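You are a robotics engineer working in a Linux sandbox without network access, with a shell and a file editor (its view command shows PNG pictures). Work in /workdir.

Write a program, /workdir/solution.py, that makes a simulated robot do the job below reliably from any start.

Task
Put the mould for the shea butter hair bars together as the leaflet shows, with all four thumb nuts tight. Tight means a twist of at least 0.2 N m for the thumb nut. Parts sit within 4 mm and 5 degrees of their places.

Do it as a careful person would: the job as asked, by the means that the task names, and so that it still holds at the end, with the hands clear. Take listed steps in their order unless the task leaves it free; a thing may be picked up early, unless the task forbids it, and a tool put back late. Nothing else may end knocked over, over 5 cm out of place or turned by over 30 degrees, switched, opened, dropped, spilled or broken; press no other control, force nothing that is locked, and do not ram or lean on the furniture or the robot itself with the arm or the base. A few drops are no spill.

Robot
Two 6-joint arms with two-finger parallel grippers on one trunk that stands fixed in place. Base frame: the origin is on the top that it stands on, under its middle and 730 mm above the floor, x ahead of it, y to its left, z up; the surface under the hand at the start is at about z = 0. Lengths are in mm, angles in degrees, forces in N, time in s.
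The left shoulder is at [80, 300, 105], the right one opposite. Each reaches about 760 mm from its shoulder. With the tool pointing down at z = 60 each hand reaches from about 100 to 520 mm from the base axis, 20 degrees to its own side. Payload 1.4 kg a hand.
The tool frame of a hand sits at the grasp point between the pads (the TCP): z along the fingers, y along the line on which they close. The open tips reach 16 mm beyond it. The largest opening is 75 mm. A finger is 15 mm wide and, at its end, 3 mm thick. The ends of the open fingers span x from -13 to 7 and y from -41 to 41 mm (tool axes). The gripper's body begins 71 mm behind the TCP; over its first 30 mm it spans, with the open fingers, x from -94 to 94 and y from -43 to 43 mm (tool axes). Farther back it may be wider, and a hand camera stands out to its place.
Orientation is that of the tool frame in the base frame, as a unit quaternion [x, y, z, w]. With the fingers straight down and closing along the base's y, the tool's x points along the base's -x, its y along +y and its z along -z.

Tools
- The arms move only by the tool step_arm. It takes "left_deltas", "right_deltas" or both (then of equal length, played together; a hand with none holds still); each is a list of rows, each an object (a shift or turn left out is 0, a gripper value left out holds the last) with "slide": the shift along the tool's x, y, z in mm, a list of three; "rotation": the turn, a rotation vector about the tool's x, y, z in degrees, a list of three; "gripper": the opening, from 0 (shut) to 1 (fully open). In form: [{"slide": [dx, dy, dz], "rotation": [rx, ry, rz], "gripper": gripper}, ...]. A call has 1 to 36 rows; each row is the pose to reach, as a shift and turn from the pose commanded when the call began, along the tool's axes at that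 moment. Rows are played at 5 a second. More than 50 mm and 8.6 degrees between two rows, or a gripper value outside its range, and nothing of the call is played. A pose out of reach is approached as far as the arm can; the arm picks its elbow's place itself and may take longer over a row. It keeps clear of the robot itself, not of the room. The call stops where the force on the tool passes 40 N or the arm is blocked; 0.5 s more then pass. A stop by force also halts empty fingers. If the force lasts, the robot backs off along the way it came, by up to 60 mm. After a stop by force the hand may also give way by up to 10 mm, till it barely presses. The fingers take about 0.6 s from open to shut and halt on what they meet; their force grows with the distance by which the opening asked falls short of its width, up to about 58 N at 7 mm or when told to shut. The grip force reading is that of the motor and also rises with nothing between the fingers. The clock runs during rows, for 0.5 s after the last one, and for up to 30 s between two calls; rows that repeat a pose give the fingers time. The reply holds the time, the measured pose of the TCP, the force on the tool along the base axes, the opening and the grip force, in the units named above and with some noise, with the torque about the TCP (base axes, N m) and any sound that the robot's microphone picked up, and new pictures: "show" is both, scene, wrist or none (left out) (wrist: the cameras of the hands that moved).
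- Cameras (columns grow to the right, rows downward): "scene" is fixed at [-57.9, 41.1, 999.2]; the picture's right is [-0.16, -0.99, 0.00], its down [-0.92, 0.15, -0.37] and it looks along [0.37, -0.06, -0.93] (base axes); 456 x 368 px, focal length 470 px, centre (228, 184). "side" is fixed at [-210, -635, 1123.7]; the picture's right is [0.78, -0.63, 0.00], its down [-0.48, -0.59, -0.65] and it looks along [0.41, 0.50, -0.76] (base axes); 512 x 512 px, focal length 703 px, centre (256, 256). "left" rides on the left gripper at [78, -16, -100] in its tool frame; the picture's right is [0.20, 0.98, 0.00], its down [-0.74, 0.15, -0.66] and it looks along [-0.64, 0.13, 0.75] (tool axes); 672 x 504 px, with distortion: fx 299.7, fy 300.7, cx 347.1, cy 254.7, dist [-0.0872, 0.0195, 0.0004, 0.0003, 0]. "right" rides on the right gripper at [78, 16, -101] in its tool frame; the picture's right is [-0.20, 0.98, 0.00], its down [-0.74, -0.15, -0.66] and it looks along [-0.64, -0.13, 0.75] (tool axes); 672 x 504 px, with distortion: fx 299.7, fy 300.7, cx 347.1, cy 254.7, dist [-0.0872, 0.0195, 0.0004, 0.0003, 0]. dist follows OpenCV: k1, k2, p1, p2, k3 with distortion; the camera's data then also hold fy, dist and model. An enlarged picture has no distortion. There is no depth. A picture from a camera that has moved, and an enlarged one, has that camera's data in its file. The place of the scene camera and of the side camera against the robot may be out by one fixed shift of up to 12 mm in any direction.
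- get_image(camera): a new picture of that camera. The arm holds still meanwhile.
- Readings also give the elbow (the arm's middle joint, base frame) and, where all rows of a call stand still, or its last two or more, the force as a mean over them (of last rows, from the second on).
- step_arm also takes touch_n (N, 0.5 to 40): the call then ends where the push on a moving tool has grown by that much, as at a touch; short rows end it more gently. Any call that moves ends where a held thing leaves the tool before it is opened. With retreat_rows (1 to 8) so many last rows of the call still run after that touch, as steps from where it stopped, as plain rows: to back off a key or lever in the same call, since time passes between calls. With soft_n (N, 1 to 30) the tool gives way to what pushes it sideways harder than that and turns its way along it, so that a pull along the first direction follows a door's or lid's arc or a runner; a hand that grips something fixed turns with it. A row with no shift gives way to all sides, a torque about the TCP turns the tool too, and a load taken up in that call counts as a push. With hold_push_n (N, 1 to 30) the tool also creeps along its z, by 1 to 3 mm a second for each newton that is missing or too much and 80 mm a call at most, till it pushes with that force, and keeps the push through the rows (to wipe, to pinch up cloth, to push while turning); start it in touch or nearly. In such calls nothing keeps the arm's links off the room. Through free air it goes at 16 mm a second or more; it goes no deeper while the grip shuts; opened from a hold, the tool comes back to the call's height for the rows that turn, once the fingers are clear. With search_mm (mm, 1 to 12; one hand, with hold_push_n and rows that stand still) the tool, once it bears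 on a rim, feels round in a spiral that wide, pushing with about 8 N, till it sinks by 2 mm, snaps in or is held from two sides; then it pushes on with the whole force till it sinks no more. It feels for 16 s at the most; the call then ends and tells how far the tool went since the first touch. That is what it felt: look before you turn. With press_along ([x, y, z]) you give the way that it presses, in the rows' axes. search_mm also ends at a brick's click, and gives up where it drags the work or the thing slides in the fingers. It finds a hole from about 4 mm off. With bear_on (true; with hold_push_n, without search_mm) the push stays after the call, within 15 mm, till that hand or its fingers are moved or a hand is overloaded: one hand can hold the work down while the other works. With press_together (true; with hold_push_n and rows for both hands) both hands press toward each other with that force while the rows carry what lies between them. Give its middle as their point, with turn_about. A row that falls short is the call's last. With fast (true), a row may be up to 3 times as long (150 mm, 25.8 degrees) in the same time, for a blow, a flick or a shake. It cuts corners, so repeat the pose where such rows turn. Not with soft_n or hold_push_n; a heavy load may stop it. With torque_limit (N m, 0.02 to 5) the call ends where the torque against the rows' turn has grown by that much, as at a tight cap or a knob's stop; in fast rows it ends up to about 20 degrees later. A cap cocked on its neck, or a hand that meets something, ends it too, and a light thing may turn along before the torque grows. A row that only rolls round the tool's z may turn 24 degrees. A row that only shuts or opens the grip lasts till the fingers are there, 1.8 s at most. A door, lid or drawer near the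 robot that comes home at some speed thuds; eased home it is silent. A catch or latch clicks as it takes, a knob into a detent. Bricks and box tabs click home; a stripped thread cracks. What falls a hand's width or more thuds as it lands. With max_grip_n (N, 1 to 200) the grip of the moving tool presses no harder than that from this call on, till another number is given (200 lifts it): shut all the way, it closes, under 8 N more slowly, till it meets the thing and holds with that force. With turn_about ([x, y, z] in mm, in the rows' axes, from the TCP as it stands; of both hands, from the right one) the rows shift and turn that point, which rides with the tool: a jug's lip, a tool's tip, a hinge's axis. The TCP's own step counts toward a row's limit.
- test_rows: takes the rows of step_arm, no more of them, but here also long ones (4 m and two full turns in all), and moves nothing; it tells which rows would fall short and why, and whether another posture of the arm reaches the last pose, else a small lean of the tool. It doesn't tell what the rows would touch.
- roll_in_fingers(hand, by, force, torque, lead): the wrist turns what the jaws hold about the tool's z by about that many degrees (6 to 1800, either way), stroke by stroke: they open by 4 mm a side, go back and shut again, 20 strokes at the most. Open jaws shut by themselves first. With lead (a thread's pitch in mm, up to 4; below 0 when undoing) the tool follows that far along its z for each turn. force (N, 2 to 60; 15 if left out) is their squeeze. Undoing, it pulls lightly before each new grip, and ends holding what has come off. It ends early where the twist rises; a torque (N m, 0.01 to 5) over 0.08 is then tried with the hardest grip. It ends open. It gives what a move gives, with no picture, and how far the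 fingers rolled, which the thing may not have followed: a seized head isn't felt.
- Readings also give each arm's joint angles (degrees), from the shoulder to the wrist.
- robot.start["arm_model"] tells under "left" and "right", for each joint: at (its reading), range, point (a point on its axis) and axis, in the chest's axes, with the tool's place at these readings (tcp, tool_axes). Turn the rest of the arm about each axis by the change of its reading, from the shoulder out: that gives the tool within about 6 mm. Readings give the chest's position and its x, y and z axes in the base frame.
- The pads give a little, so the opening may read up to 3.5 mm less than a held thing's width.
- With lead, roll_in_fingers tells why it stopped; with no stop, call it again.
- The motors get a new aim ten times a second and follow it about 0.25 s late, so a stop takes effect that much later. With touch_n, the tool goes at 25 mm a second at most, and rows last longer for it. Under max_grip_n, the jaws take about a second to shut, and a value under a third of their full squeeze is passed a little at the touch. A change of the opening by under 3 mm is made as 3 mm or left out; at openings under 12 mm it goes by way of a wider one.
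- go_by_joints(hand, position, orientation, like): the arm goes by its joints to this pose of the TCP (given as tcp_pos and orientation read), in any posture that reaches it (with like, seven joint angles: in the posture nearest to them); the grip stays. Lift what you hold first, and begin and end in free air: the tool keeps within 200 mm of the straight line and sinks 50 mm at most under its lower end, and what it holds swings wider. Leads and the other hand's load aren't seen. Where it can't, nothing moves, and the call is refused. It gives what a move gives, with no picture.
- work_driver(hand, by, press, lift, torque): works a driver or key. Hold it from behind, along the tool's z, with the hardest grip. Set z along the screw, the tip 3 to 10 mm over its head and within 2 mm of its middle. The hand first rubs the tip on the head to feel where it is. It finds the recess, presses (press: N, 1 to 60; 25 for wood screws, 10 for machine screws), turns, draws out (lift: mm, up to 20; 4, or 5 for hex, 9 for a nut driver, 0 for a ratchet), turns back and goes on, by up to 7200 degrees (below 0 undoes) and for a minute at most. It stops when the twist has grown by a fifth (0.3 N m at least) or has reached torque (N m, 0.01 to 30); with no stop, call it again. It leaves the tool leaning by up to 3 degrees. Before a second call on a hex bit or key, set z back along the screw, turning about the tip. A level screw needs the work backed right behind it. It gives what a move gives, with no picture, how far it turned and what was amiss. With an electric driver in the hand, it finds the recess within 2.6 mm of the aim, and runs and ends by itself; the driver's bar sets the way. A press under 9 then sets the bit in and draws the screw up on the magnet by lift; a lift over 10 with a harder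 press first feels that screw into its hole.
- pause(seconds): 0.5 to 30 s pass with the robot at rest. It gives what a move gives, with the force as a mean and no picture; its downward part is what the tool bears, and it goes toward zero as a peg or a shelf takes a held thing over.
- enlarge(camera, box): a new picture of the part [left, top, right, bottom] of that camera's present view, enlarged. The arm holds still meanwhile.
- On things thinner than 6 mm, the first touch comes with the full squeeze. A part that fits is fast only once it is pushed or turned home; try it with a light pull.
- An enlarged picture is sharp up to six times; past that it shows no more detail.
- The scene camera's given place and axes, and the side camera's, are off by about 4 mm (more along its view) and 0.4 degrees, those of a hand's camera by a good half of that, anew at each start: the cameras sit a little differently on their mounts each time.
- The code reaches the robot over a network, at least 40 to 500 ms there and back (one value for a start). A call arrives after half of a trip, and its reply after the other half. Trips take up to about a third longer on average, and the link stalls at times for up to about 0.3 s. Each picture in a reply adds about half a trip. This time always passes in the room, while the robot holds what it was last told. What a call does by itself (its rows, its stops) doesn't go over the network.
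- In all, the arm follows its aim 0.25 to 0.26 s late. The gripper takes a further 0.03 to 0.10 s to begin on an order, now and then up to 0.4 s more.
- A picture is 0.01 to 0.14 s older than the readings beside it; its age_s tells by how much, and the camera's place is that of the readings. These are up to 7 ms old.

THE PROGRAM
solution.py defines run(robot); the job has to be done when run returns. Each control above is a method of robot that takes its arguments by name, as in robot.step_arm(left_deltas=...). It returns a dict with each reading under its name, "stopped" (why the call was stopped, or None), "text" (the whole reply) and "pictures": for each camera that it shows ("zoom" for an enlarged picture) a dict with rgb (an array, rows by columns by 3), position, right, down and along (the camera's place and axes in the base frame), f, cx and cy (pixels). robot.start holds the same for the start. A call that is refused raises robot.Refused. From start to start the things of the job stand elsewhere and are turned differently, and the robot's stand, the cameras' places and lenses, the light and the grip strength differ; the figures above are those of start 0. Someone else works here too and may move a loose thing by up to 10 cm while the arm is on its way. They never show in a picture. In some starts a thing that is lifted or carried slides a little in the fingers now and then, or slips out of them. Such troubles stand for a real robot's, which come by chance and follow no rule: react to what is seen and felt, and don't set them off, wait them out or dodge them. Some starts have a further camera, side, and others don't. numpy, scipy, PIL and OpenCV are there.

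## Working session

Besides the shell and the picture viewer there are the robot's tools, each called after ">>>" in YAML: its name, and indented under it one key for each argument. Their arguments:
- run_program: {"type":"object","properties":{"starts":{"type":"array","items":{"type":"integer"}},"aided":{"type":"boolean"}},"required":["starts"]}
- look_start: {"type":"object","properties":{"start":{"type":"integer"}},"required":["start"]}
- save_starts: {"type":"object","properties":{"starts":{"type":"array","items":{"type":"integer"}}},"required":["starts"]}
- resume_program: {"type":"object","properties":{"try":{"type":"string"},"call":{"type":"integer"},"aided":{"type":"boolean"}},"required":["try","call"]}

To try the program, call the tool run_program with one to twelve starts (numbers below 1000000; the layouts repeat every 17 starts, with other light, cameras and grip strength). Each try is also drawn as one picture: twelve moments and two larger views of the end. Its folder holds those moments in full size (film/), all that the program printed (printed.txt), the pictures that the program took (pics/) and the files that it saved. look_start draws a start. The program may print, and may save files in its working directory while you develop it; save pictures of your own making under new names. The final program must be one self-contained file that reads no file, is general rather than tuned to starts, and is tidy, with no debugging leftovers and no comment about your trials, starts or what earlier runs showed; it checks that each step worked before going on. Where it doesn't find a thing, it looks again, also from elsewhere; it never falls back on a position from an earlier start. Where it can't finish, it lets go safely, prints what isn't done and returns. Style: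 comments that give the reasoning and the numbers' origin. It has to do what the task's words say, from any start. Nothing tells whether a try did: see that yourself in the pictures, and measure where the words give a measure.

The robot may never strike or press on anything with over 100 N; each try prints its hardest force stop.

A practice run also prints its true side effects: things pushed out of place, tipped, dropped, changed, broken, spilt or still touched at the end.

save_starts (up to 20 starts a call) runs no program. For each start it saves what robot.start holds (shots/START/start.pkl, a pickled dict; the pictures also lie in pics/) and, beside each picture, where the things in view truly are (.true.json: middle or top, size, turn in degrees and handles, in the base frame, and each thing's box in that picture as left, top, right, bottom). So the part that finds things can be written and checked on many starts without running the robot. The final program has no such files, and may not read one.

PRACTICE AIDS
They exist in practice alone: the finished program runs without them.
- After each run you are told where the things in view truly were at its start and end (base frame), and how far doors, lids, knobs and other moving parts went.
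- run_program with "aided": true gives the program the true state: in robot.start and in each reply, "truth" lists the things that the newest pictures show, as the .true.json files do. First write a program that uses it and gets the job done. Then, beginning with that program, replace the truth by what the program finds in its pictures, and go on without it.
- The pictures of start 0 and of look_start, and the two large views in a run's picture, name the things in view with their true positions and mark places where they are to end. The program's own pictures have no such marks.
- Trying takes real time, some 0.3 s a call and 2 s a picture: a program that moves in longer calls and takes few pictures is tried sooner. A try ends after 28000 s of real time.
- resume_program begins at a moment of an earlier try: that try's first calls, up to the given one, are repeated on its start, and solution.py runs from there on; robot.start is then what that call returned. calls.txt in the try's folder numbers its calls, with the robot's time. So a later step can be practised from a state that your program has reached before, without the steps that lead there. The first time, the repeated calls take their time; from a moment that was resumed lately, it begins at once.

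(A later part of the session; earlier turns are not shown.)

```bash
cd /workdir; cat src/e_arm.py
```

```text
# ----------------------------------------------------------------------------------------------
# One arm: where it truly is, the room that it takes, and how to move it in spite of its friction.
# ----------------------------------------------------------------------------------------------
FULLY_OPEN = 75.0
FINGER_TIP = 16.0
# A finger's cross-section, measured on pictures: tool z, least x, greatest x, thickness.
FINGER = np.array([(16, -6.6, 7.3, 2.8), (-12, -28, 7.8, 7.2), (-26, -45, 8, 13), (-41, -66, 8.4, 19),
                   (-48, -96, 8.5, 22), (-70, -96, 10, 25)])


def finger_balls():
    """Balls (x, y, z, radius) that fill the finger at +y when the hand is shut, the corners of its heel first."""
    balls = [(-90, y, -54, 9) for y in (6, 19)]
    for z in (14.3, 10, 5, -1, -8, -17, -28, -42, -57):
        low, high, thick = [np.interp(-z, -FINGER[:, 0], FINGER[:, i]) for i in (1, 2, 3)]
        balls += [(x, thick / 2, z, thick / 2) for x in np.linspace(low + thick / 2, high - thick / 2, 4 + (z < -50))]
    return np.array(balls)


def finger_solids(side):
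    """A finger for the hand's own camera, a little larger all round, so that its outline is not taken for a part's."""
    levels = [[(x, side * y, z + 1.5 * (z > 0)) for x in (low - 1.5, high + 1.5) for y in (-1, thick + 1.5)]
              for z, low, high, thick in FINGER]
    return stacked([hull_planes(sum(levels[first:last], [])) for first, last in ((0, 2), (1, 4), (4, 6))])


FINGER_BALLS, FINGER_SOLIDS = finger_balls(), {side: finger_solids(side) for side in (-1, 1)}
# The gripper's body from 71 mm behind the TCP, its camera's bracket, and the motor on the roll axis at x = -44.
BODY_BALLS = np.array([(x, y, -91, 22) for x in (-72, -40, -8) for y in (-60, -20, 20, 60)]
                      + [(-87, y, -78, 9) for y in (-30, 0, 30)]
                      + [(35, 0, -115, 24), (-44, 0, -135, 45)], float)
CAMERA_BALL, LINK_BALLS = (80, 0, -107, 36), 13
CAMERA_RADIUS = 22.0
BODY_SOLID = box_planes((-94, -80, -140), (13, 80, -61))[None]


def hand_balls(opening):
    finger = FINGER_BALLS + (0, opening / 2, 0, 0)
    return np.vstack([finger, finger * (1, -1, 1, 1), BODY_BALLS])


# A joint's true angle is its reading plus four terms: an offset, a sag per 300 mm of lever arm, and a give and a
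# play under the motor's pull. The fifth row is the shift and tilt of the arm's foot. The guesses and their spreads
# come from comparing the readings with the hand's pictures.
ARM_ERRORS = np.array([[0, 0.5, 0.2, 0, 0, 0], [0, 0.2, 0, 1.6, 1.1, 0], [-0.1, -0.03, -0.04, -0.1, -0.1, -0.03],
                       [-0.14, 0, 0, -0.03, -0.06, -0.03], [0, 0, -0.5, 0, -1, 0]])
ARM_SPREADS = np.array([[0.9, 0.7, 0.6, 1.9, 1.7, 2.5], [0, 0.4, 0.4, 1, 1, 0.3], [0.05, 0.02, 0.03, 0.05, 0.05, 0.04],
                        [0.07, 0.01, 0.01, 0.05, 0.06, 0.05], [4.5, 4.5, 2, 0.25, 0.45, 0]])
UNEXPLAINED = np.array([0.8, 0.8, 0.8, 0.2, 0.2, 0.2])    # what those terms leave; it changes over some 150 mm
# A moving joint trails its aim by a friction band that widens with the load; apart from that it hangs off its aim
# by a bias. Per joint: band, band per 300 mm of lever arm, bias, bias per 300 mm. They are learnt as the arm moves.
TRAIL = np.array([[0.7, 0, 0, 0], [0.45, 1.05, 0, 0], [0.5, 0.7, 0, 0], [1.25, 0.3, 0, 0], [1.15, 0.3, 0, 0], [1.05, 0, 0, 0]])


class Arm:
    """A member of the filter like a frame: its slots hold the joints' errors, and the tool's frame rides on it."""

    def __init__(self, robot, world, name):
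        self.robot, self.world, self.name = robot, world, name
        self.kinematics = Kinematics(robot.start["arm_model"][name], np.array(robot.start["chest position"]))
        self.errors, self.slots = ARM_ERRORS, world.enrol(self, ARM_SPREADS.ravel())
        self.foot = pose((*self.kinematics.base, 0))
        self.trail, self.trail_doubt = TRAIL.copy(), np.tile(np.diag([0.3, 0.3, 0.3, 0.3]) ** 2, (6, 1, 1))
        self.aim, self.aim_known = self.kinematics.zero, False
        self.held, self.least = None, 0.0    # the part in the fingers, and the least opening that it leaves them
        self.note(robot.start)
        self.tool = Frame(world, self, np.eye(4), UNEXPLAINED)
        picture = robot.start["pictures"][name]
        self.camera = Frame(world, self.tool, inverse(self.read_pose) @ camera_pose(picture), [1.5, 1.5, 3, 0.16, 0.16, 0.16])
        self.first_view = View(picture, self.camera)
        outline = Thing(world, name)    # the open fingers in the first picture tell how the camera sits on its mount
        outline.put(self.tool, np.eye(4), np.zeros(6))
        measure(world, self.first_view, [outline])
        TRACE("say", f"mount {self.camera.local[:3, 3]} match {outline.match:.2f}")  # DBG
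        self.post = self.aside()    # where it waits while the other arm works
        world.arms.append(self)

    # Where it is
    def note(self, reply):
        """Takes in the readings. The TCP's is finer (0.1 mm) than the joints' (0.04 degrees), so both are used."""
        self.reply, self.opening = reply, reply[self.name + "_width"]
        position = np.array(reply[self.name + "_tcp_pos"])
        turn = Rotation.from_quat(reply[self.name + "_orientation"]).as_rotvec(degrees=True)
        self.read_pose = pose(position, turn)
        q = np.array(reply[self.name + "_joint angles"])[Kinematics.REAL]
        J = jacobian(self.kinematics.chain(q), position)[:3]
        miss = position - self.kinematics.forward(q)[:3, 3]
        self.reading = q + J.T @ np.linalg.solve(J @ J.T + (0.1 / 0.04) ** 2 * np.eye(3), miss)
        lead = np.clip(self.aim - self.reading, -5, 5)
        self.terms = np.array([np.ones(6), self.levers(q), lead, np.tanh(lead / 0.25)])
        self.correct(self.errors, np.zeros(self.errors.size))

    def levers(self, q):
        """The lever arm of the hand's weight about each joint, in units of 300 mm."""
        T, points, axes = self.kinematics.chain(q)
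        weight = T[..., :3, :3] @ (-30, 0, -100) + T[..., :3, 3]
        return -cross(axes, weight[..., None, :] - points)[..., 2] / 300

    def state(self):
        return self.errors

    def correct(self, errors, by):
        self.errors = errors + by.reshape(errors.shape)
        self.q = self.reading + (self.errors[:4] * self.terms).sum(0)
        self.stand = self.foot @ pose(self.errors[4, :3], self.errors[4, 3:]) @ shifted(np.eye(4), -self.foot[:3, 3])
        self.links = self.chain(self.q)

    def chain(self, q):
        T, points, axes = self.kinematics.chain(q)
        return self.stand @ T, apply(self.stand, points), axes @ self.stand[:3, :3].T

    def pose(self):
        return self.links[0]

    def motion(self):
        G = np.zeros((6, len(self.world.doubt)))
        J = jacobian(self.links, np.zeros(3)) * np.c_[[1, 1, 1] + [math.radians(1)] * 3]
        G[:, self.slots] = np.hstack([J * term for term in self.terms] + [own_motion(self.foot)])
        return G

    def posture(self, T):
        """The true joint angles for a tool pose, or for a stack of them."""
        return self.kinematics.solve(inverse(self.stand) @ T @ inverse(self.tool.local))

    def tool_at(self, q):
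        return self.chain(q)[0] @ self.tool.local

    def as_read(self, q):
        return q - self.errors[0] - self.errors[1] * self.levers(q)

    def leeway(self, q):
        """Degrees to the nearest end of a joint's range; -99 out of reach. A nearly straight elbow counts as one."""
        q = self.as_read(q)
        low = np.maximum(self.kinematics.low, [-180, -180, 28, -180, 0, -180])
        return np.nan_to_num(np.minimum(q - low, self.kinematics.high - q).min(-1), nan=-99)

    def balls(self, q, opening, extra=np.zeros((0, 4))):
        """Centres and radii of balls that fill the hand, further balls in the tool's frame, and the arm's links."""
        T, points, _ = self.chain(q)
        hand = np.vstack([hand_balls(opening), (*self.camera.local[:3, 3] - 7 * UP, CAMERA_RADIUS), extra])
        shares = np.array([0.25, 0.5, 0.75, 1])[:, None]
        links = [points[..., i:i + 1, :] * (1 - shares) + points[..., i + 1:i + 2, :] * shares for i in (1, 2, 3)]
        centres = np.concatenate([apply(T @ self.tool.local, hand[:, :3])] + links + [points[..., 5:, :]], -2)
        return centres, np.r_[hand[:, 3], np.full(LINK_BALLS, 48.0)]

    def hides(self, camera, points):
        eye = camera.pose()[:3, 3]
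        rays = (points - eye) / np.linalg.norm(points - eye, axis=1)[:, None]
        if camera is not self.camera:
            centres, radii = self.balls(self.q, self.opening)
            along = rays @ (centres - eye).T
            return ((along > 0) & (along < np.linalg.norm(points - eye, axis=1)[:, None] + radii)
                    & (((centres - eye) ** 2).sum(1) - along ** 2 < (radii + 4) ** 2)).any(1)
        back = inverse(self.tool.pose())
        eye, far = apply(back, eye), apply(back, eye + 400 * rays)
        out = blocked(eye, far, BODY_SOLID)
        for side, solids in FINGER_SOLIDS.items():
            jaw = np.array([0, side * self.opening / 2, 0])
            out |= blocked(eye - jaw, far - jaw, solids)
        return out

    def view(self, points=None):
        """A picture from the hand's camera; of these points (base frame), an enlarged one."""
        if points is None:
            return View(self.robot.get_image(camera=self.name)["pictures"][self.name], self.camera)
        whole = self.first_view
        pixels, size = whole.project(apply(inverse(self.camera.pose()), points)), np.array([whole.width, whole.height])
        half = np.clip(np.ptp(pixels, axis=0) / 2 + 8, size / 10, size / 2)    # no more than five times
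        middle = np.clip((pixels.min(0) + pixels.max(0)) / 2, half, size - half)
        box = np.r_[middle - half, middle + half].round().astype(int).tolist()
        return View(self.robot.enlarge(camera=self.name, box=box)["pictures"]["zoom"], self.camera)

    # How it moves
    def moved(self, reply, way):
        """Takes in a reply after a way of so many mm. What the model leaves unexplained fades and is drawn anew."""
        for arm in self.world.arms:    # an arm at rest creeps by millimetres
            arm.note(reply)
        kept, slots = math.exp(-way / 150), self.tool.slots
        self.tool.local = blend(np.eye(4), self.tool.local, kept)
        self.world.doubt[slots, :] *= kept
        self.world.doubt[:, slots] *= kept
        self.tool.loosen(UNEXPLAINED * math.sqrt(1.12 - kept ** 2))
        TRACE("move", self)  # DBG

    def regain(self):
        """Rows count from the commanded pose, which no reading tells. go_by_joints sets it to a known one."""
        if not self.aim_known:
            aim = self.within_range(self.reading)
            T = self.kinematics.forward(aim)
            with contextlib.suppress(self.robot.Refused):    # then the reading has to do for the aim until next time
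                reply = self.robot.go_by_joints(hand=self.name, position=T[:3, 3].tolist(),
                                                orientation=Rotation.from_matrix(T[:3, :3]).as_quat().tolist())
                self.aim, self.aim_known = aim, True
                self.moved(reply, 5)

    def within_range(self, aims):
        """The robot cuts an aim off about a degree before the end of a joint's range."""
        return np.clip(aims, self.kinematics.low + 1.4, self.kinematics.high - 1.4)

    def deltas(self, aims, opening):
        """The rows that lead from the first of these aims through the others."""
        poses = self.kinematics.forward(aims)
        steps = inverse(poses[0]) @ poses[1:]
        grip = {} if opening is None else {"gripper": min(1.0, opening / FULLY_OPEN)}
        return {self.name + "_deltas": [{"slide": step[:3, 3].tolist(), "rotation": turn.tolist(), **grip}
                                        for step, turn in zip(steps, turn_of(steps))]}

    def allowed(self, postures, opening):
        """Whether the robot would go through these postures; it keeps a wide berth of its own body."""
        self.regain()
        high = self.drawn_in(postures[0][0] * self.kinematics.signs[0], 300, 250)
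        aims = np.vstack([np.linspace(self.aim, high, 8), np.linspace(high, self.as_read(postures[0]), 6)[1:-1],
                          self.as_read(np.array(postures))])
        try:
            text = self.robot.test_rows(**self.deltas(self.within_range(aims), opening))["text"]
        except self.robot.Refused:
            return True
        return "short" not in text or "other arm" in text    # the true way there keeps clear of the other arm

    def play(self, aims, opening=None, **options):
        """Sends the motors through these aims, a row each, with rows put between where a step would be refused."""
        rows, stride = [self.aim], 3 if options.get("fast") else 1
        for aim in self.within_range(np.array(aims)):
            distance, angle = gap(self.kinematics.forward(rows[-1]), self.kinematics.forward(aim))
            rows += list(np.linspace(rows[-1], aim, 2 + int(max(distance / 47, angle / 8.1) / stride))[1:])
        for first in range(1, len(rows), 36):
            part = np.array(rows[first - 1:first + 36])
            try:
                reply = self.robot.step_arm(**self.deltas(part, opening), **options)
            except self.robot.Refused as refusal:
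                raise Trouble(f"a move of the {self.name} arm was refused: {refusal}") from refusal
            distance, angle = gap(*self.kinematics.forward(part[[0, -1]]))
            self.aim = part[-1]
            if reply["stopped"] or "short" in reply["text"]:
                self.interrupted(reply, distance + 2 * angle)
                raise Stopped(f"the {self.name} arm stopped: {reply['stopped'] or 'it fell short'}")
            self.moved(reply, distance + 2 * angle)

    def interrupted(self, reply, way):
        """After a call that ended by itself, the aim is about where the arm is."""
        self.aim, self.aim_known = np.array(reply[self.name + "_joint angles"])[Kinematics.REAL], False
        self.moved(reply, way)

    def trail_terms(self, q, senses):
        levers = self.levers(q)
        return np.stack([senses, senses * np.abs(levers), np.ones_like(levers), levers], -1)

    def aims_for(self, q, senses):
        """The aims at which the joints, moving in these senses (0: at rest), come to be at q."""
        return self.as_read(q) + (self.trail_terms(q, senses) * self.trail).sum(-1)

    def follow(self, path, opening=None, free=True, **options):
        """Goes through these postures, a row each. Every moving joint is aimed ahead by its friction band; at the
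        end the aims go back to the middle of the bands, where friction holds the joints still."""
        path = np.vstack([self.q, path])
        steps = np.diff(path, axis=0)
        senses = np.sign(steps) * (np.abs(steps) > 0.02 * np.abs(steps).max(1)[:, None]) * (np.abs(steps).sum(0) > 0.12)
        aims = self.aims_for(path[1:], senses)
        self.play([self.aims_for(path[0], 0.8 * senses[0]), *aims, aims[-1], self.aims_for(path[-1], np.zeros(6))],
                  opening, **options)
        last_run = (steps * np.cumprod((senses == senses[-1])[::-1], axis=0)[::-1]).sum(0)
        TRACE("follow", self, path[-1], senses[-1], last_run)  # DBG
        if free:
            self.learn(path[-1], senses[-1], (np.abs(last_run) > 0.8) & (senses[-1] != 0))

    def learn(self, goal, senses, moved):
        """Corrects the bands and biases of the joints that moved by how far from their goal they stopped."""
        terms, misses, aims = self.trail_terms(goal, senses), goal - self.q, self.aims_for(goal, senses)
        for j in np.flatnonzero(moved & (np.abs(misses) < 1.5) & (self.within_range(aims) == aims)):
            doubt = self.trail_doubt[j] + 0.05 ** 2 * np.eye(4)
            gain = doubt @ terms[j] / (terms[j] @ doubt @ terms[j] + 0.15 ** 2)    # joints stop 0.15 degrees apart
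            self.trail[j] += gain * misses[j]
            self.trail_doubt[j] = doubt - np.outer(gain, terms[j] @ doubt)

    def go(self, postures, step=36.0, opening=None, free=True):
        """Goes by the joints through these postures, step mm (or a sixth as many degrees) a row, and eases to a stop."""
        if np.isnan(postures).any():
            raise Trouble(f"out of the {self.name} arm's reach")
        path = [self.q]
        for i, q in enumerate(postures):
            distance, angle = gap(self.tool_at(path[-1]), self.tool_at(q))
            rows = max(distance, 5 * angle, 6 * np.abs(q - path[-1]).max()) / step
            shares = np.linspace(0, 1, 2 + int(rows))[1:]
            if i == len(postures) - 1:
                shares = np.r_[shares[:-1], 1 - np.array([0.45, 0.15, 0]) * shares[0]]
            path += list(path[-1] + shares[:, None] * (q - path[-1]))
        self.follow(path[1:], opening, free)

    def straight(self, T, step=12.0, opening=None, free=True):
        start = self.tool.pose()
        shares = np.linspace(0, 1, 2 + int(gap(start, T)[0] / step))[1:]
        self.go(self.posture(np.array([blend(start, T, share) for share in shares])), 1.05 * step, opening, free)

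    def nudge(self, by):
        """Turns joints by a fraction of a degree. They would stick and then jump, so they are swung to and fro
        about the goal, less each time; that leaves them within about 0.15 degrees of it."""
        q, senses = self.q + by, np.sign(by)
        swings = np.repeat([1.45, -1.28, 1.14, -1.0, 0.85], 2)
        self.play([self.aims_for(q, swing * senses) for swing in (*swings, 0)])
        TRACE("say", f"nudge {by[3:].round(2).tolist()} left {(q - self.q).round(2).tolist()} trail {self.trail[3:].round(2).tolist()}")  # DBG
        self.learn(q, np.zeros(6), senses != 0)

    def grip(self, opening, force=200, relax=False):
        """Moves the fingers; a force of 200 is no limit. With relax, the arm first stops pushing on what it holds."""
        aim = self.aims_for(self.q, np.zeros(6)) if relax else self.aim
        self.play([aim] * (4 if force == 200 else 6), opening, max_grip_n=force)

    def drawn_in(self, bearing, radius=240.0, height=190.0):
        """A posture with the hand close to the arm's base and high enough to carry any part over all others."""
        turned = flat_pose(*self.kinematics.base, 0, bearing)
        return self.kinematics.solve(turned @ pose((radius, 0, height), (0, 162, 0)))

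    def aside(self, bearing=95.0, *place):
        """Drawn in and turned by so much toward the arm's own side."""
        return self.drawn_in(bearing * np.sign(self.kinematics.base[1]), *place)


def camera_pose(picture):
    return pose(picture["position"], turn_of(np.c_[picture["right"], picture["down"], picture["along"]]))
```

```bash
cd /workdir; cat src/f_find.py src/g_plan.py
```

```text
# ----------------------------------------------------------------------------------------------
# Finding a thing whose place is not known.
# ----------------------------------------------------------------------------------------------
HALF_TURN = flat_pose(0, 0, 0, 180)


def at_rest(kind, roll):
    """The pose of a thing that has rolled by so much about its length and rests on the table, over the origin."""
    (middle, half), T = SHAPES[kind].room[0], pose(turn=(roll, 0, 0))
    return shifted(T, np.abs(T[2, :3]) @ half * UP - T[:3, :3] @ middle)


def top_face(kind, rest):
    """Of the face that shows most from above, or of a thin part's broad face: its middle, points on its rim, the
    rim's way and its outward normal at each, and the face's two sizes."""
    middle, half = SHAPES[kind].room[0]
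    axis = 1 if half[1] < 5 else int(np.argmax(np.abs(rest[2, :3]) / half))
    (a, b), (u, v) = np.delete(2 * half, axis), np.delete(rest[:3, :3], axis, 1).T
    middle = apply(rest, middle) + rest[:3, axis] * math.copysign(half[axis], rest[2, axis])
    if kind == "nut" and axis == 2:
        outward = np.array([math.cos(t) * u + math.sin(t) * v for t in np.radians(np.arange(0, 360, 30))])
        return middle, middle + a / 2 * outward, cross(UP, outward), outward, (a, b)
    rim = [(middle + side * out * far / 2 + share * way * length, way, side * out)
           for way, length, out, far in ((u, a, v, b), (v, b, u, a)) for side in (-1, 1)
           for share in np.linspace(-0.5, 0.5, 2 * int(np.clip(length / 25, 2, 7)) + 1)[1::2]]
    return (middle, *np.transpose(rim, (1, 0, 2)), (a, b))


def sweep(world, view, kind, rest, low, high):
    """Lays a thing's top face all over this stretch of the table, at all turns. Returns (score, pose) for the
    places where its colour is inside and not outside and there are edges along its rim, the best first."""
    middle, rim, ways, outward, sizes = top_face(kind, rest)
    colour, back = SHAPES[kind].colour, inverse(view.camera.pose())
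    points = np.vstack([rim, rim + 4 * ways, rim - min(8, min(sizes) / 3) * outward, rim + 8 * outward]).astype(np.float32)
    step = float(np.clip(min(sizes) / 2.5, 8, 16))
    turn_step = min(360.0, math.degrees(step / (max(sizes) / 2)))
    places = np.stack(np.meshgrid(*[np.arange(a, b, step) for a, b in zip(low, high)]), -1).reshape(-1, 2)
    seen = apply(back, np.c_[places, np.zeros(len(places))] + middle)
    keep = view.shows(seen, -20)
    scale = view.focal[0] / np.median(seen[keep, 2]) if keep.any() else 1.0
    maps = view.maps([colour], max(1.5, 0.6 * step * scale))
    places = places[keep & (look_up(maps, DIRECTIONS, np.clip(view.project(seen), 12, (view.width - 12, view.height - 12))) > 0.25)]
    yaws = [0] if kind == "nut" and abs(rest[2, 2]) > 0.9 else np.arange(0, 180 if abs(rest[2, :3]).max() > 0.99 else 360, turn_step)
    tries = np.array([(x, y, yaw) for yaw in yaws for x, y in places], np.float32).reshape(-1, 3)

    def score(some):
        flat = (points[:, 0] + 1j * points[:, 1]) * np.exp(1j * np.radians(some[:, 2:])) + some[:, :1] + 1j * some[:, 1:2]
        where = np.stack([flat.real, flat.imag, np.broadcast_to(points[:, 2], flat.shape)], -1)
        on, ahead, inside, outside = np.split(view.project(apply(back, where)), 4, 1)
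        edges = look_up(maps, (direction_bin(ahead - on) + DIRECTIONS // 2) % DIRECTIONS, on).mean(1)
        inside, outside = look_up(maps, DIRECTIONS, inside).mean(1), look_up(maps, DIRECTIONS, outside).mean(1)
        return inside * (2 * edges + (0 if colour == "grey" else 1 - outside))

    def best_apart(distance, most):
        scores = np.concatenate([score(tries[i:i + 4000]) for i in range(0, len(tries), 4000)])
        order, chosen = np.argsort(-scores)[:3000], []
        while len(order) and len(chosen) < most:
            chosen.append(order[0])
            order = order[np.linalg.norm(tries[order, :2] - tries[order[0], :2], axis=1) > distance]
        return tries[chosen], scores[chosen]

    if not len(tries):
        return []
    for share in (0.5, 0.25):
        tries = np.repeat(best_apart(2 * share * step, 60)[0], 40, 0)
        tries = tries + share * world.random.normal(size=tries.shape) * (step, step, turn_step * (len(yaws) > 1))
        maps = view.maps([colour], max(1.5, 0.6 * share * step * scale))
    return [(s, flat_pose(x, y, 0, yaw) @ rest) for (x, y, yaw), s in zip(*best_apart(0.8 * min(sizes) + 5, 30))]


def inside(point, thing, margin):
    return (np.abs(apply(inverse(thing.pose()), point) - thing.shape.middle) < thing.shape.size / 2 + margin).all()


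def taken(world, view, T, shape, beneath=()):
    """Whether a thing with this pose would be inside or behind one that is known already, and is not beneath it."""
    middle = apply(T, shape.middle)
    if any(inside(middle, other, (4, 4, 12)) for other in world.present() if other not in beneath):
        return True
    return world.hidden(view, (middle + np.abs(T[2, :3]) @ shape.size / 2 * UP)[None])[0]


def face_grooves(world, view, thing):
    """Turns a wall round if the picture has the grooves' mouths along the other edge of its top. They differ in
    colour from the top beside them; plain wood does not. Returns whether it turned the wall."""
    notches = np.array(thing.shape.notches)
    rows = np.array([notches * (side, side, 1) + (x, 0, 0.2) for side in (1, -1) for x in (0, -9, 9)])
    where = apply(thing.pose(), rows)
    seen = apply(inverse(view.camera.pose()), where)
    clear = (view.shows(seen) & ~world.hidden(view, where.reshape(-1, 3)).reshape(rows.shape[:2])).reshape(2, 3, -1).all(1)
    if not clear.any(1).all():
        return False
    logs = np.log(view.read(view.smooth, view.project(seen)) + 10).reshape(2, 3, -1, 3)
    contrast = np.linalg.norm(logs[:, 0] - logs[:, 1:].mean(1), axis=-1)
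    own, other = (contrast * clear).sum(1) / clear.sum(1)
    TRACE("grooves", thing.kind, own, other)  # DBG
    if other > 1.5 * own + 0.03:
        thing.turn_round()
        return True
    return False


def find(world, view, thing, riders, low, high, roll=0):
    """Searches the picture for a thing between these corners of the table, and checks the likeliest places with
    the whole shape and what rides on it. Returns whether it was found."""
    for member in [thing] + riders:
        member.known = False
    guesses = sweep(world, view, thing.kind, at_rest(thing.kind, roll), low, high)
    guesses = [T for _, T in guesses if not taken(world, view, T, thing.shape)][:5]
    saved, best, best_state = world.save(), 0.5, None    # wrong places score below 0.45, right ones above 0.6
    for T in guesses:
        for turned in (T, T @ HALF_TURN) if riders else (T,):
            thing.lie(turned, 5, 4)
            for rider in riders:
                rider.known = True
            measure(world, view, [thing] + riders)
            if thing.agrees() and thing.shape.notches and face_grooves(world, view, thing):
                measure(world, view, [thing])
            seen = [t for t in [thing] + riders if t.in_view()]
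            quality = np.mean([t.match * min(1.0, t.fill / 0.7) for t in seen]) if thing.agrees() else 0
            TRACE("guess", thing.kind, thing.pose(), thing.count, thing.match, thing.fill, quality)  # DBG
            if quality > best:
                best, best_state = quality, world.save()
            world.restore(saved)
        if best > 0.7:
            break
    world.restore(best_state or saved)
    for member in [thing] + riders:
        member.known = best_state is not None
    return thing.known


def look_alikes(part, T, heading):
    """The poses that fill the same box as T does. The top and the bottom of a wall look much the same; one that
    stands is taken to be upright, and one that has toppled to point the way that it did before."""
    about = pose(part.shape.room[0][0])
    turns = [(0, 0, 0), (180, 0, 0), (0, 180, 0), (0, 0, 180)][:4 if part.shape.notches else 2]
    poses = [T @ about @ pose(turn=turn) @ inverse(about) for turn in turns]
    if part.kind == "bar":    # it is the same either way up
        return [max(poses, key=lambda P: P[2, 2])]
    if part.shape.notches:
        return [P for P in poses if (P[2, 2] if abs(P[2, 2]) > 0.5 else P[:3, 0] @ heading) > 0]
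    return poses


def much_the_same(part, T):
    """Whether a part is within 6 mm and 10 degrees of a pose, whatever its turn about its own z."""
    now = part.pose()
    return (np.linalg.norm(apply(T, part.shape.middle) - part.middle()) < 6 and now[:3, 2] @ T[:3, 2] > 0.985
            and (now[:3, 1] @ T[:3, 1] > 0 or not part.shape.notches))


def own_evidence(marks, claimed):
    """The edges found for a part less twice those missed. Those that other things account for count neither way."""
    pixels, across = claimed.pixels[claimed.found > 0.5], claimed.across[claimed.found > 0.5]
    apart = marks.pixels[:, None] - pixels
    shared = (np.linalg.norm(apart, axis=2) < 8) & (np.abs((apart * across).sum(2)) < 2) & (np.abs(marks.across @ across.T) > 0.9)
    return (3 * marks.found - 2) * ~shared.any(1) @ marks.worth()


def unsupported(part, others):
    """By how much a part floats above the table and clear of the other things, or has sunk into the table."""
    points = apply(part.pose(), part.shape.corners)
    gaps = [np.linalg.norm(np.maximum(np.abs(apply(inverse(other.pose()), points) - middle) - half, 0), axis=1).min()
            for other in others for middle, half in other.shape.room]
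    return abs(min([points[:, 2].min()] + gaps))


def choose(world, view, part, poses):
    """Gives a part that one of these poses for which the picture speaks most, if it speaks for any. Each is tried
    as it is and as if the part leant on something. Returns whether a known part has kept its pose."""
    saved, best, best_state = world.save(), 2, None    # chance edges in clutter mostly score under 2
    before, part.known = part.pose() if part.known else None, False
    others = world.present()
    claimed, part.known = judge(world, view, others), True
    for T, leaning in [(None, False)] * (before is not None) + list(itertools.product(poses, (False, True))):
        if T is not None:
            part.lie(T, 4, 3)
            part.loosen(leaning * np.array([0, 0, 4, 7, 7, 0]), parents_axes=True)
        measure(world, view, [part])
        if part.agrees() and not any(inside(part.middle(), twin, 1) for twin in others if twin.kind == part.kind):
            trust = 1.15 if T is None else 0.8 if leaning else 1    # more freedom fits more
            evidence = own_evidence(judge(world, view, [part]), claimed) * trust * ramp(unsupported(part, others), 10, 2)
            TRACE("choice", part.kind, part.pose(), T is None, leaning, part.count, part.match, part.fill, part.evidence, evidence)  # DBG
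            if evidence > best:
                best, best_state = evidence, world.save()
        world.restore(saved)
    world.restore(best_state or saved)
    part.known = best_state is not None
    return part.known and before is not None and much_the_same(part, before)


def whole_view(robot, name, camera):
    """A fixed camera's picture at twice its size, put together from four enlarged quarters."""
    height, width = robot.start["pictures"][name]["rgb"].shape[:2]
    tiles = [[robot.enlarge(camera=name, box=[left, top, left + width // 2, top + height // 2])["pictures"]["zoom"]
              for left in (0, width // 2)] for top in (0, height // 2)]
    return View({**tiles[0][0], "rgb": np.vstack([np.hstack([tile["rgb"] for tile in row]) for row in tiles])}, camera)


# ----------------------------------------------------------------------------------------------
# Planning: how a hand can take a part, and by which way it goes.
# ----------------------------------------------------------------------------------------------
CARRY_HEIGHT = 108.0    # 20 mm above a nut that stands on its stud
CARRY_MARGIN = 18.0     # the arm cuts corners by about that much
# Where the fingertips go on a part: along it, and above its underside. On a cross divider they stay on the tab,
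# above the long divider, or beside the tab, in the cell between that divider and the wall.
FINGER_PLACES = {"wall": [(x, 25) for x in (0, 20, -20, 45, -45)], "end": [(x, 29) for x in (0, 16, -16)],
                 "long": [(x, 28) for x in (20, -20)], "cross": [(0, 47), (24, 32), (-24, 32)],
                 "bar": [(x, 3) for x in (0, 18, -18, 36, -36)], "nut": [(0, 3), (0, 9.5)]}
# A part that lies on its side is taken across its height, clear of its grooves, slots and tab.
LYING_PLACES = {"wall": [(x, 5) for x in (20, -20, 62, -62)], "end": [(x, 1.5) for x in (26, -26)],
                "long": [(x, 1.5) for x in (20, -20, 62, -62)], "cross": [(x, 1.5) for x in (33, -33)],
                "bar": [(x, 10) for x in (18, -18, 36, -36)], "nut": [(0, 8)]}
HUB_UP_PLACES = [(0, 4.5)]    # two hands have room on a nut only if each takes no more than half of its disc
PAD_X = -2.0    # the middle of a finger's width, 7 mm up from its tip


class Grasps:
    """The tool's poses in the frame of a part that has rolled by so much about its length: from above and across
    it, either way round, upright or leaning along it."""

    def __init__(self, kind, roll):
        shape, rest, rows = SHAPES[kind], at_rest(kind, roll), []
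        bulk = np.vstack([FINGER_BALLS[:2], BODY_BALLS, CAMERA_BALL])
        lying, high = roll % 180 != 0, np.abs(rest[2, :3]) @ shape.size
        self.upright, self.flat = roll == 0, high < 10    # the fingertips have to touch down beside a flat part
        self.up, self.width = rest[2, :3], 2 * np.abs(rest[1, :3]) @ shape.room[0][1]
        places = LYING_PLACES[kind] if lying else HUB_UP_PLACES if kind == "nut" and roll else FINGER_PLACES[kind]
        for yaw, lean, (along, height) in itertools.product(range(0, 360, 20 if kind == "nut" and not lying else 180),
                                                            range(-20, 21, 10) if self.flat else range(-50, 41, 10), places):
            G = flat_pose(0, 0, 0, yaw) @ pose(turn=(0, 180 - lean, 0))
            *tips, pad = apply(G, [(x, 0, FINGER_TIP) for x in (*FINGER[0, 1:3], PAD_X)])
            G = inverse(rest) @ shifted(G, (along - pad[0], -pad[1], height - min(tip[2] for tip in tips)))
            outside = np.maximum(np.abs(apply(G, BODY_BALLS[:, :3]) - shape.middle) - shape.size / 2, 0)
            if min((np.linalg.norm(outside, axis=1) - BODY_BALLS[:, 3]).min(), (apply(rest @ G, bulk[:, :3])[:, 2] - bulk[:, 3]).min()) < 8:
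                continue    # the gripper's body would meet the part or the table
            # A positive lean brings the hand's camera down, from where it judges distances less well.
            cost = (lean / (8 if self.flat else 18 if lean > 0 else 30)) ** 2 + (7 * along / shape.size[0]) ** 2
            shallow = kind == "nut" and height > 9
            rows.append((G, cost + 3 * shallow, high - height + 8, kind != "nut" or not (lean or shallow)))
        # rise: up to where the tips are 8 mm over the part. final: a nut has to be held straight to be turned.
        self.poses, self.costs, self.rises, self.final = [np.array(column) for column in zip(*rows)]


ALL_GRASPS = {kind: [Grasps(kind, roll) for roll in (0, 90, 180, 270)] for kind in FINGER_PLACES}
GRASPS = {kind: by_roll[0] for kind, by_roll in ALL_GRASPS.items()}


def grasps_for(part):
    """The grasps on that side of a part which is up; on its top as long as it leans by less than 53 degrees."""
    return max(ALL_GRASPS[part.kind], key=lambda grasps: part.pose()[2, :3] @ grasps.up + 0.2 * grasps.upright)


STAND_OFF = 110.0    # at a hand-over, the hands come and go straight for so far
SPARE = 16.0         # and open by so much more than the part is wide
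HAND_GAP = 6.0       # the least room between them


def room_for_two(held, opening, grasps):
    """For each grasp on a part that has this pose in the other hand, how near the hands come to each other
    while the one comes and shuts and the other opens and goes."""
    def swept(width):
        hands = [np.vstack([hand_balls(wide), CAMERA_BALL]) for wide in (width, width + SPARE)]
        return np.vstack([hands[0]] + [hands[1] - (0, 0, back, 0) for back in (0, 20, 50)]).astype(np.float32)

    givers, takers = swept(opening), swept(grasps.width)
    return np.array([(cdist(apply(held @ G, takers[:, :3]), givers[:, :3]) - takers[:, 3:] - givers[:, 3]).min()
                     for G in grasps.poses])


def cheapest(costs, most):
    """The indices of the least of these costs that are finite."""
    return np.transpose(np.unravel_index(np.argsort(costs, None), costs.shape))[:min(most, np.isfinite(costs).sum())]


def hull_points(shape):
    """Points at most 20 mm apart on and in the boxes that a thing takes up."""
    return np.vstack([middle + np.array(list(itertools.product(*[np.linspace(-h, h, 2 + int(h / 10)) for h in half])))
                      for middle, half in shape.room])


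class Room:
    """All that one arm has to keep clear of, as boxes. For planning, the other arm is taken to be at its post."""

    def __init__(self, arm, without=(), loaded=True, planning=False):
        self.arm, world = arm, arm.world
        boxes = [(pose((0, 0, 500)), (28, 28, 500))]    # the camera's pole
        for other in world.arms:
            boxes.append((pose((*other.kinematics.base, 0)), (36, 100, 8)))    # the plate that it stands on
            if other is not arm and other not in without:
                q = other.post if planning else other.q
                links = other.balls(q, 0)[0][-LINK_BALLS::2]
                boxes += [(pose(centre), (48, 48, 48)) for centre in [(*other.kinematics.base, 60), *links]]
                boxes.append((other.tool_at(q) @ pose((0, 0, -70)), (105, 90, 95)))    # its hand
        boxes += [(thing.pose() @ pose(middle), half) for thing in world.present()
                  if thing not in without and thing is not arm.held for middle, half in thing.shape.room]
        backs = inverse(np.array([T for T, _ in boxes])).astype(np.float32)
        self.turns, self.shifts = backs[:, :3, :3].reshape(-1, 3).T, backs[:, :3, 3].ravel()
        self.halves = np.array([half for _, half in boxes], np.float32).ravel()
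        self.load = np.zeros((0, 4))
        if arm.held and loaded:
            points = apply(arm.held.local, hull_points(arm.held.shape))
            self.load = np.c_[points, np.zeros(len(points))]

    def distances(self, points):
        """From each point to the nearest box."""
        squares = []
        for some in np.array_split(points.reshape(-1, 3).astype(np.float32), points.size // 3000 + 1):
            outside = np.maximum(np.abs(some @ self.turns + self.shifts) - self.halves, 0) ** 2
            squares.append((outside[:, 0::3] + outside[:, 1::3] + outside[:, 2::3]).min(1))
        return np.sqrt(np.concatenate(squares)).reshape(points.shape[:-1])

    def clearance(self, q, opening):
        """For each posture, three gaps: from the arm with its load to the boxes, from the hand with its load to
        the arm's own foot, shoulder and upper arm, and down to the table."""
        centres, radii = self.arm.balls(q, opening, self.load)
        hand, points = centres[..., :-LINK_BALLS, None, :], self.arm.chain(q)[1]
        foot, shoulder, elbow = points[..., 0, :], points[..., 1, :], points[..., 2, :]
        own = np.stack([foot - 30 * UP, foot] + [shoulder + share * (elbow - shoulder) for share in (0, 0.15, 0.3)], -2)
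        # The radii are those within which the robot refuses to move its hand, as test_rows tells them.
        own = np.linalg.norm(hand - own[..., None, :, :], axis=-1) - (52, 52, 53, 34, 30)
        return ((self.distances(centres) - radii).min(-1), (own.min(-1) - radii[:-LINK_BALLS]).min(-1),
                (centres[..., 2] - radii).min(-1))

    def strain(self, q, opening):
        """What each posture costs: nothing well inside the joints' ranges and far from all things, infinity at them."""
        leeway = self.arm.leeway(q)
        costs, fit = np.full(leeway.shape, np.inf), leeway > 2
        if fit.any():
            things, own, height = self.clearance(q[fit], opening)
            sums = 6 * ramp(leeway[fit], 9, 2) ** 2 + 6 * ramp(things, 10, 0) ** 2 + 12 * ramp(own, 20, -25) ** 2
            costs[fit] = np.where((things > 0.5) & (own > -25) & (height > 0.5), sums, np.inf)
        return costs

    def costs(self, width, tools, rise):
        """What each of these tool poses on a part so wide costs, if the hand has to stay straight for rise mm above it."""
        postures = self.arm.posture(np.array([tools, shifted(tools, np.multiply.outer(rise, UP))]))
        postures[:, self.arm.leeway(postures).min(0) <= 2] = np.nan
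        reach = np.linalg.norm(tools[..., :2, 3] - self.arm.kinematics.base, axis=-1)    # friction shows more far out
        return self.strain(postures, width + 6).max(0) + (reach / 400) ** 4

    def column(self, T, opening):
        """Postures above a tool pose, 15 mm apart, up to the height for carrying. They go straight up as far as may
        be: higher up the wrist cannot keep the tool upright, and beside the shoulder the hand has to move outward."""
        arm, postures = self.arm, []
        leans, outs = np.array(list(itertools.product((0, 2, 4, 7, 11), (0, 6, 14, 24, -6, -14)))).T
        while len(postures) < 16:
            outward = unit((T[:3, 3] - (*arm.kinematics.base, 0)) * (1, 1, 0))
            options = np.array([pose(T[:3, 3] + 15 * UP + out * outward, lean * cross(outward, UP)) @ shifted(T, -T[:3, 3])
                                for lean, out in zip(leans, outs)])
            q = arm.posture(options)
            things, own, height = np.nan_to_num(self.clearance(q, opening))
            costs = (np.maximum(4 - arm.leeway(q), 0) ** 2 + np.maximum(12 - own, 0) / 4 + 2 * np.maximum(3 - things, 0)
                     + leans / 8 + np.abs(outs) / 8 * (1 if postures else 4))
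            best = np.argmin(costs)
            if arm.leeway(q[best]) < 0:
                break
            T = options[best]
            postures.append(q[best])
            if height[best] > CARRY_HEIGHT:
                break
        if not postures:
            raise Trouble(f"the {arm.name} arm has no room to rise there")
        return postures

    def way(self, goal, opening):
        """Postures that lead from where the arm is to the goal: straight by the joints, or else with the base's turn
        made first or last, or with the hand drawn in. If none of these is free, the best one is bent until it is."""
        arm, ends = self.arm, np.array([self.arm.q, goal])
        wanted = np.minimum(CARRY_MARGIN, np.min(self.clearance(ends, opening), 1) - 1)

        def lack(vias):
            path = np.array([ends[0], *vias, goal])
            samples = np.vstack([np.linspace(a, b, 2 + int(np.abs(b - a).max() / 2)) for a, b in zip(path, path[1:])])
            return (wanted - np.min(self.clearance(samples, opening), 1)).max()

        ways = [[], [np.r_[goal[0], arm.q[1:]]], [np.r_[arm.q[0], goal[1:]]]]
        for place in ((240, 190), (300, 250), (220, 270)):
            first, last = [np.r_[arm.drawn_in(q[0] * arm.kinematics.signs[0], *place)[:5], q[5]] for q in ends]
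            ways += [[(first + last) / 2], [first], [last], [first, last]]
        best, least = None, np.inf
        for attempt in range(len(ways) + 200):
            if attempt < len(ways):
                vias = ways[attempt]
            else:
                vias = np.array([best[0], best[-1]]) if len(best) else np.linspace(*ends, 4)[1:3]
                vias = arm.within_range(vias + arm.world.random.normal(size=(2, 6)) * arm.world.random.uniform(2, 14))
            lacking = lack(vias)
            if lacking < least:
                best, least = vias, lacking
            if least <= 0:
                break
        if least > 12:
            raise Trouble(f"the {arm.name} arm has no free way")
        return [*best, goal]

    def opening_for(self, width, T):
        """An opening that leaves the fingers as much room toward the part as toward its neighbours, 3 to 9 mm a side."""
        narrow = width + 6
        fingers = hand_balls(narrow)[:2 * len(FINGER_BALLS)]
        gap_then = (self.distances(apply(T, fingers[:, :3])) - fingers[:, 3]).min()
        return max(14.0, narrow + float(np.clip(gap_then - 3, 0, 12)))
```

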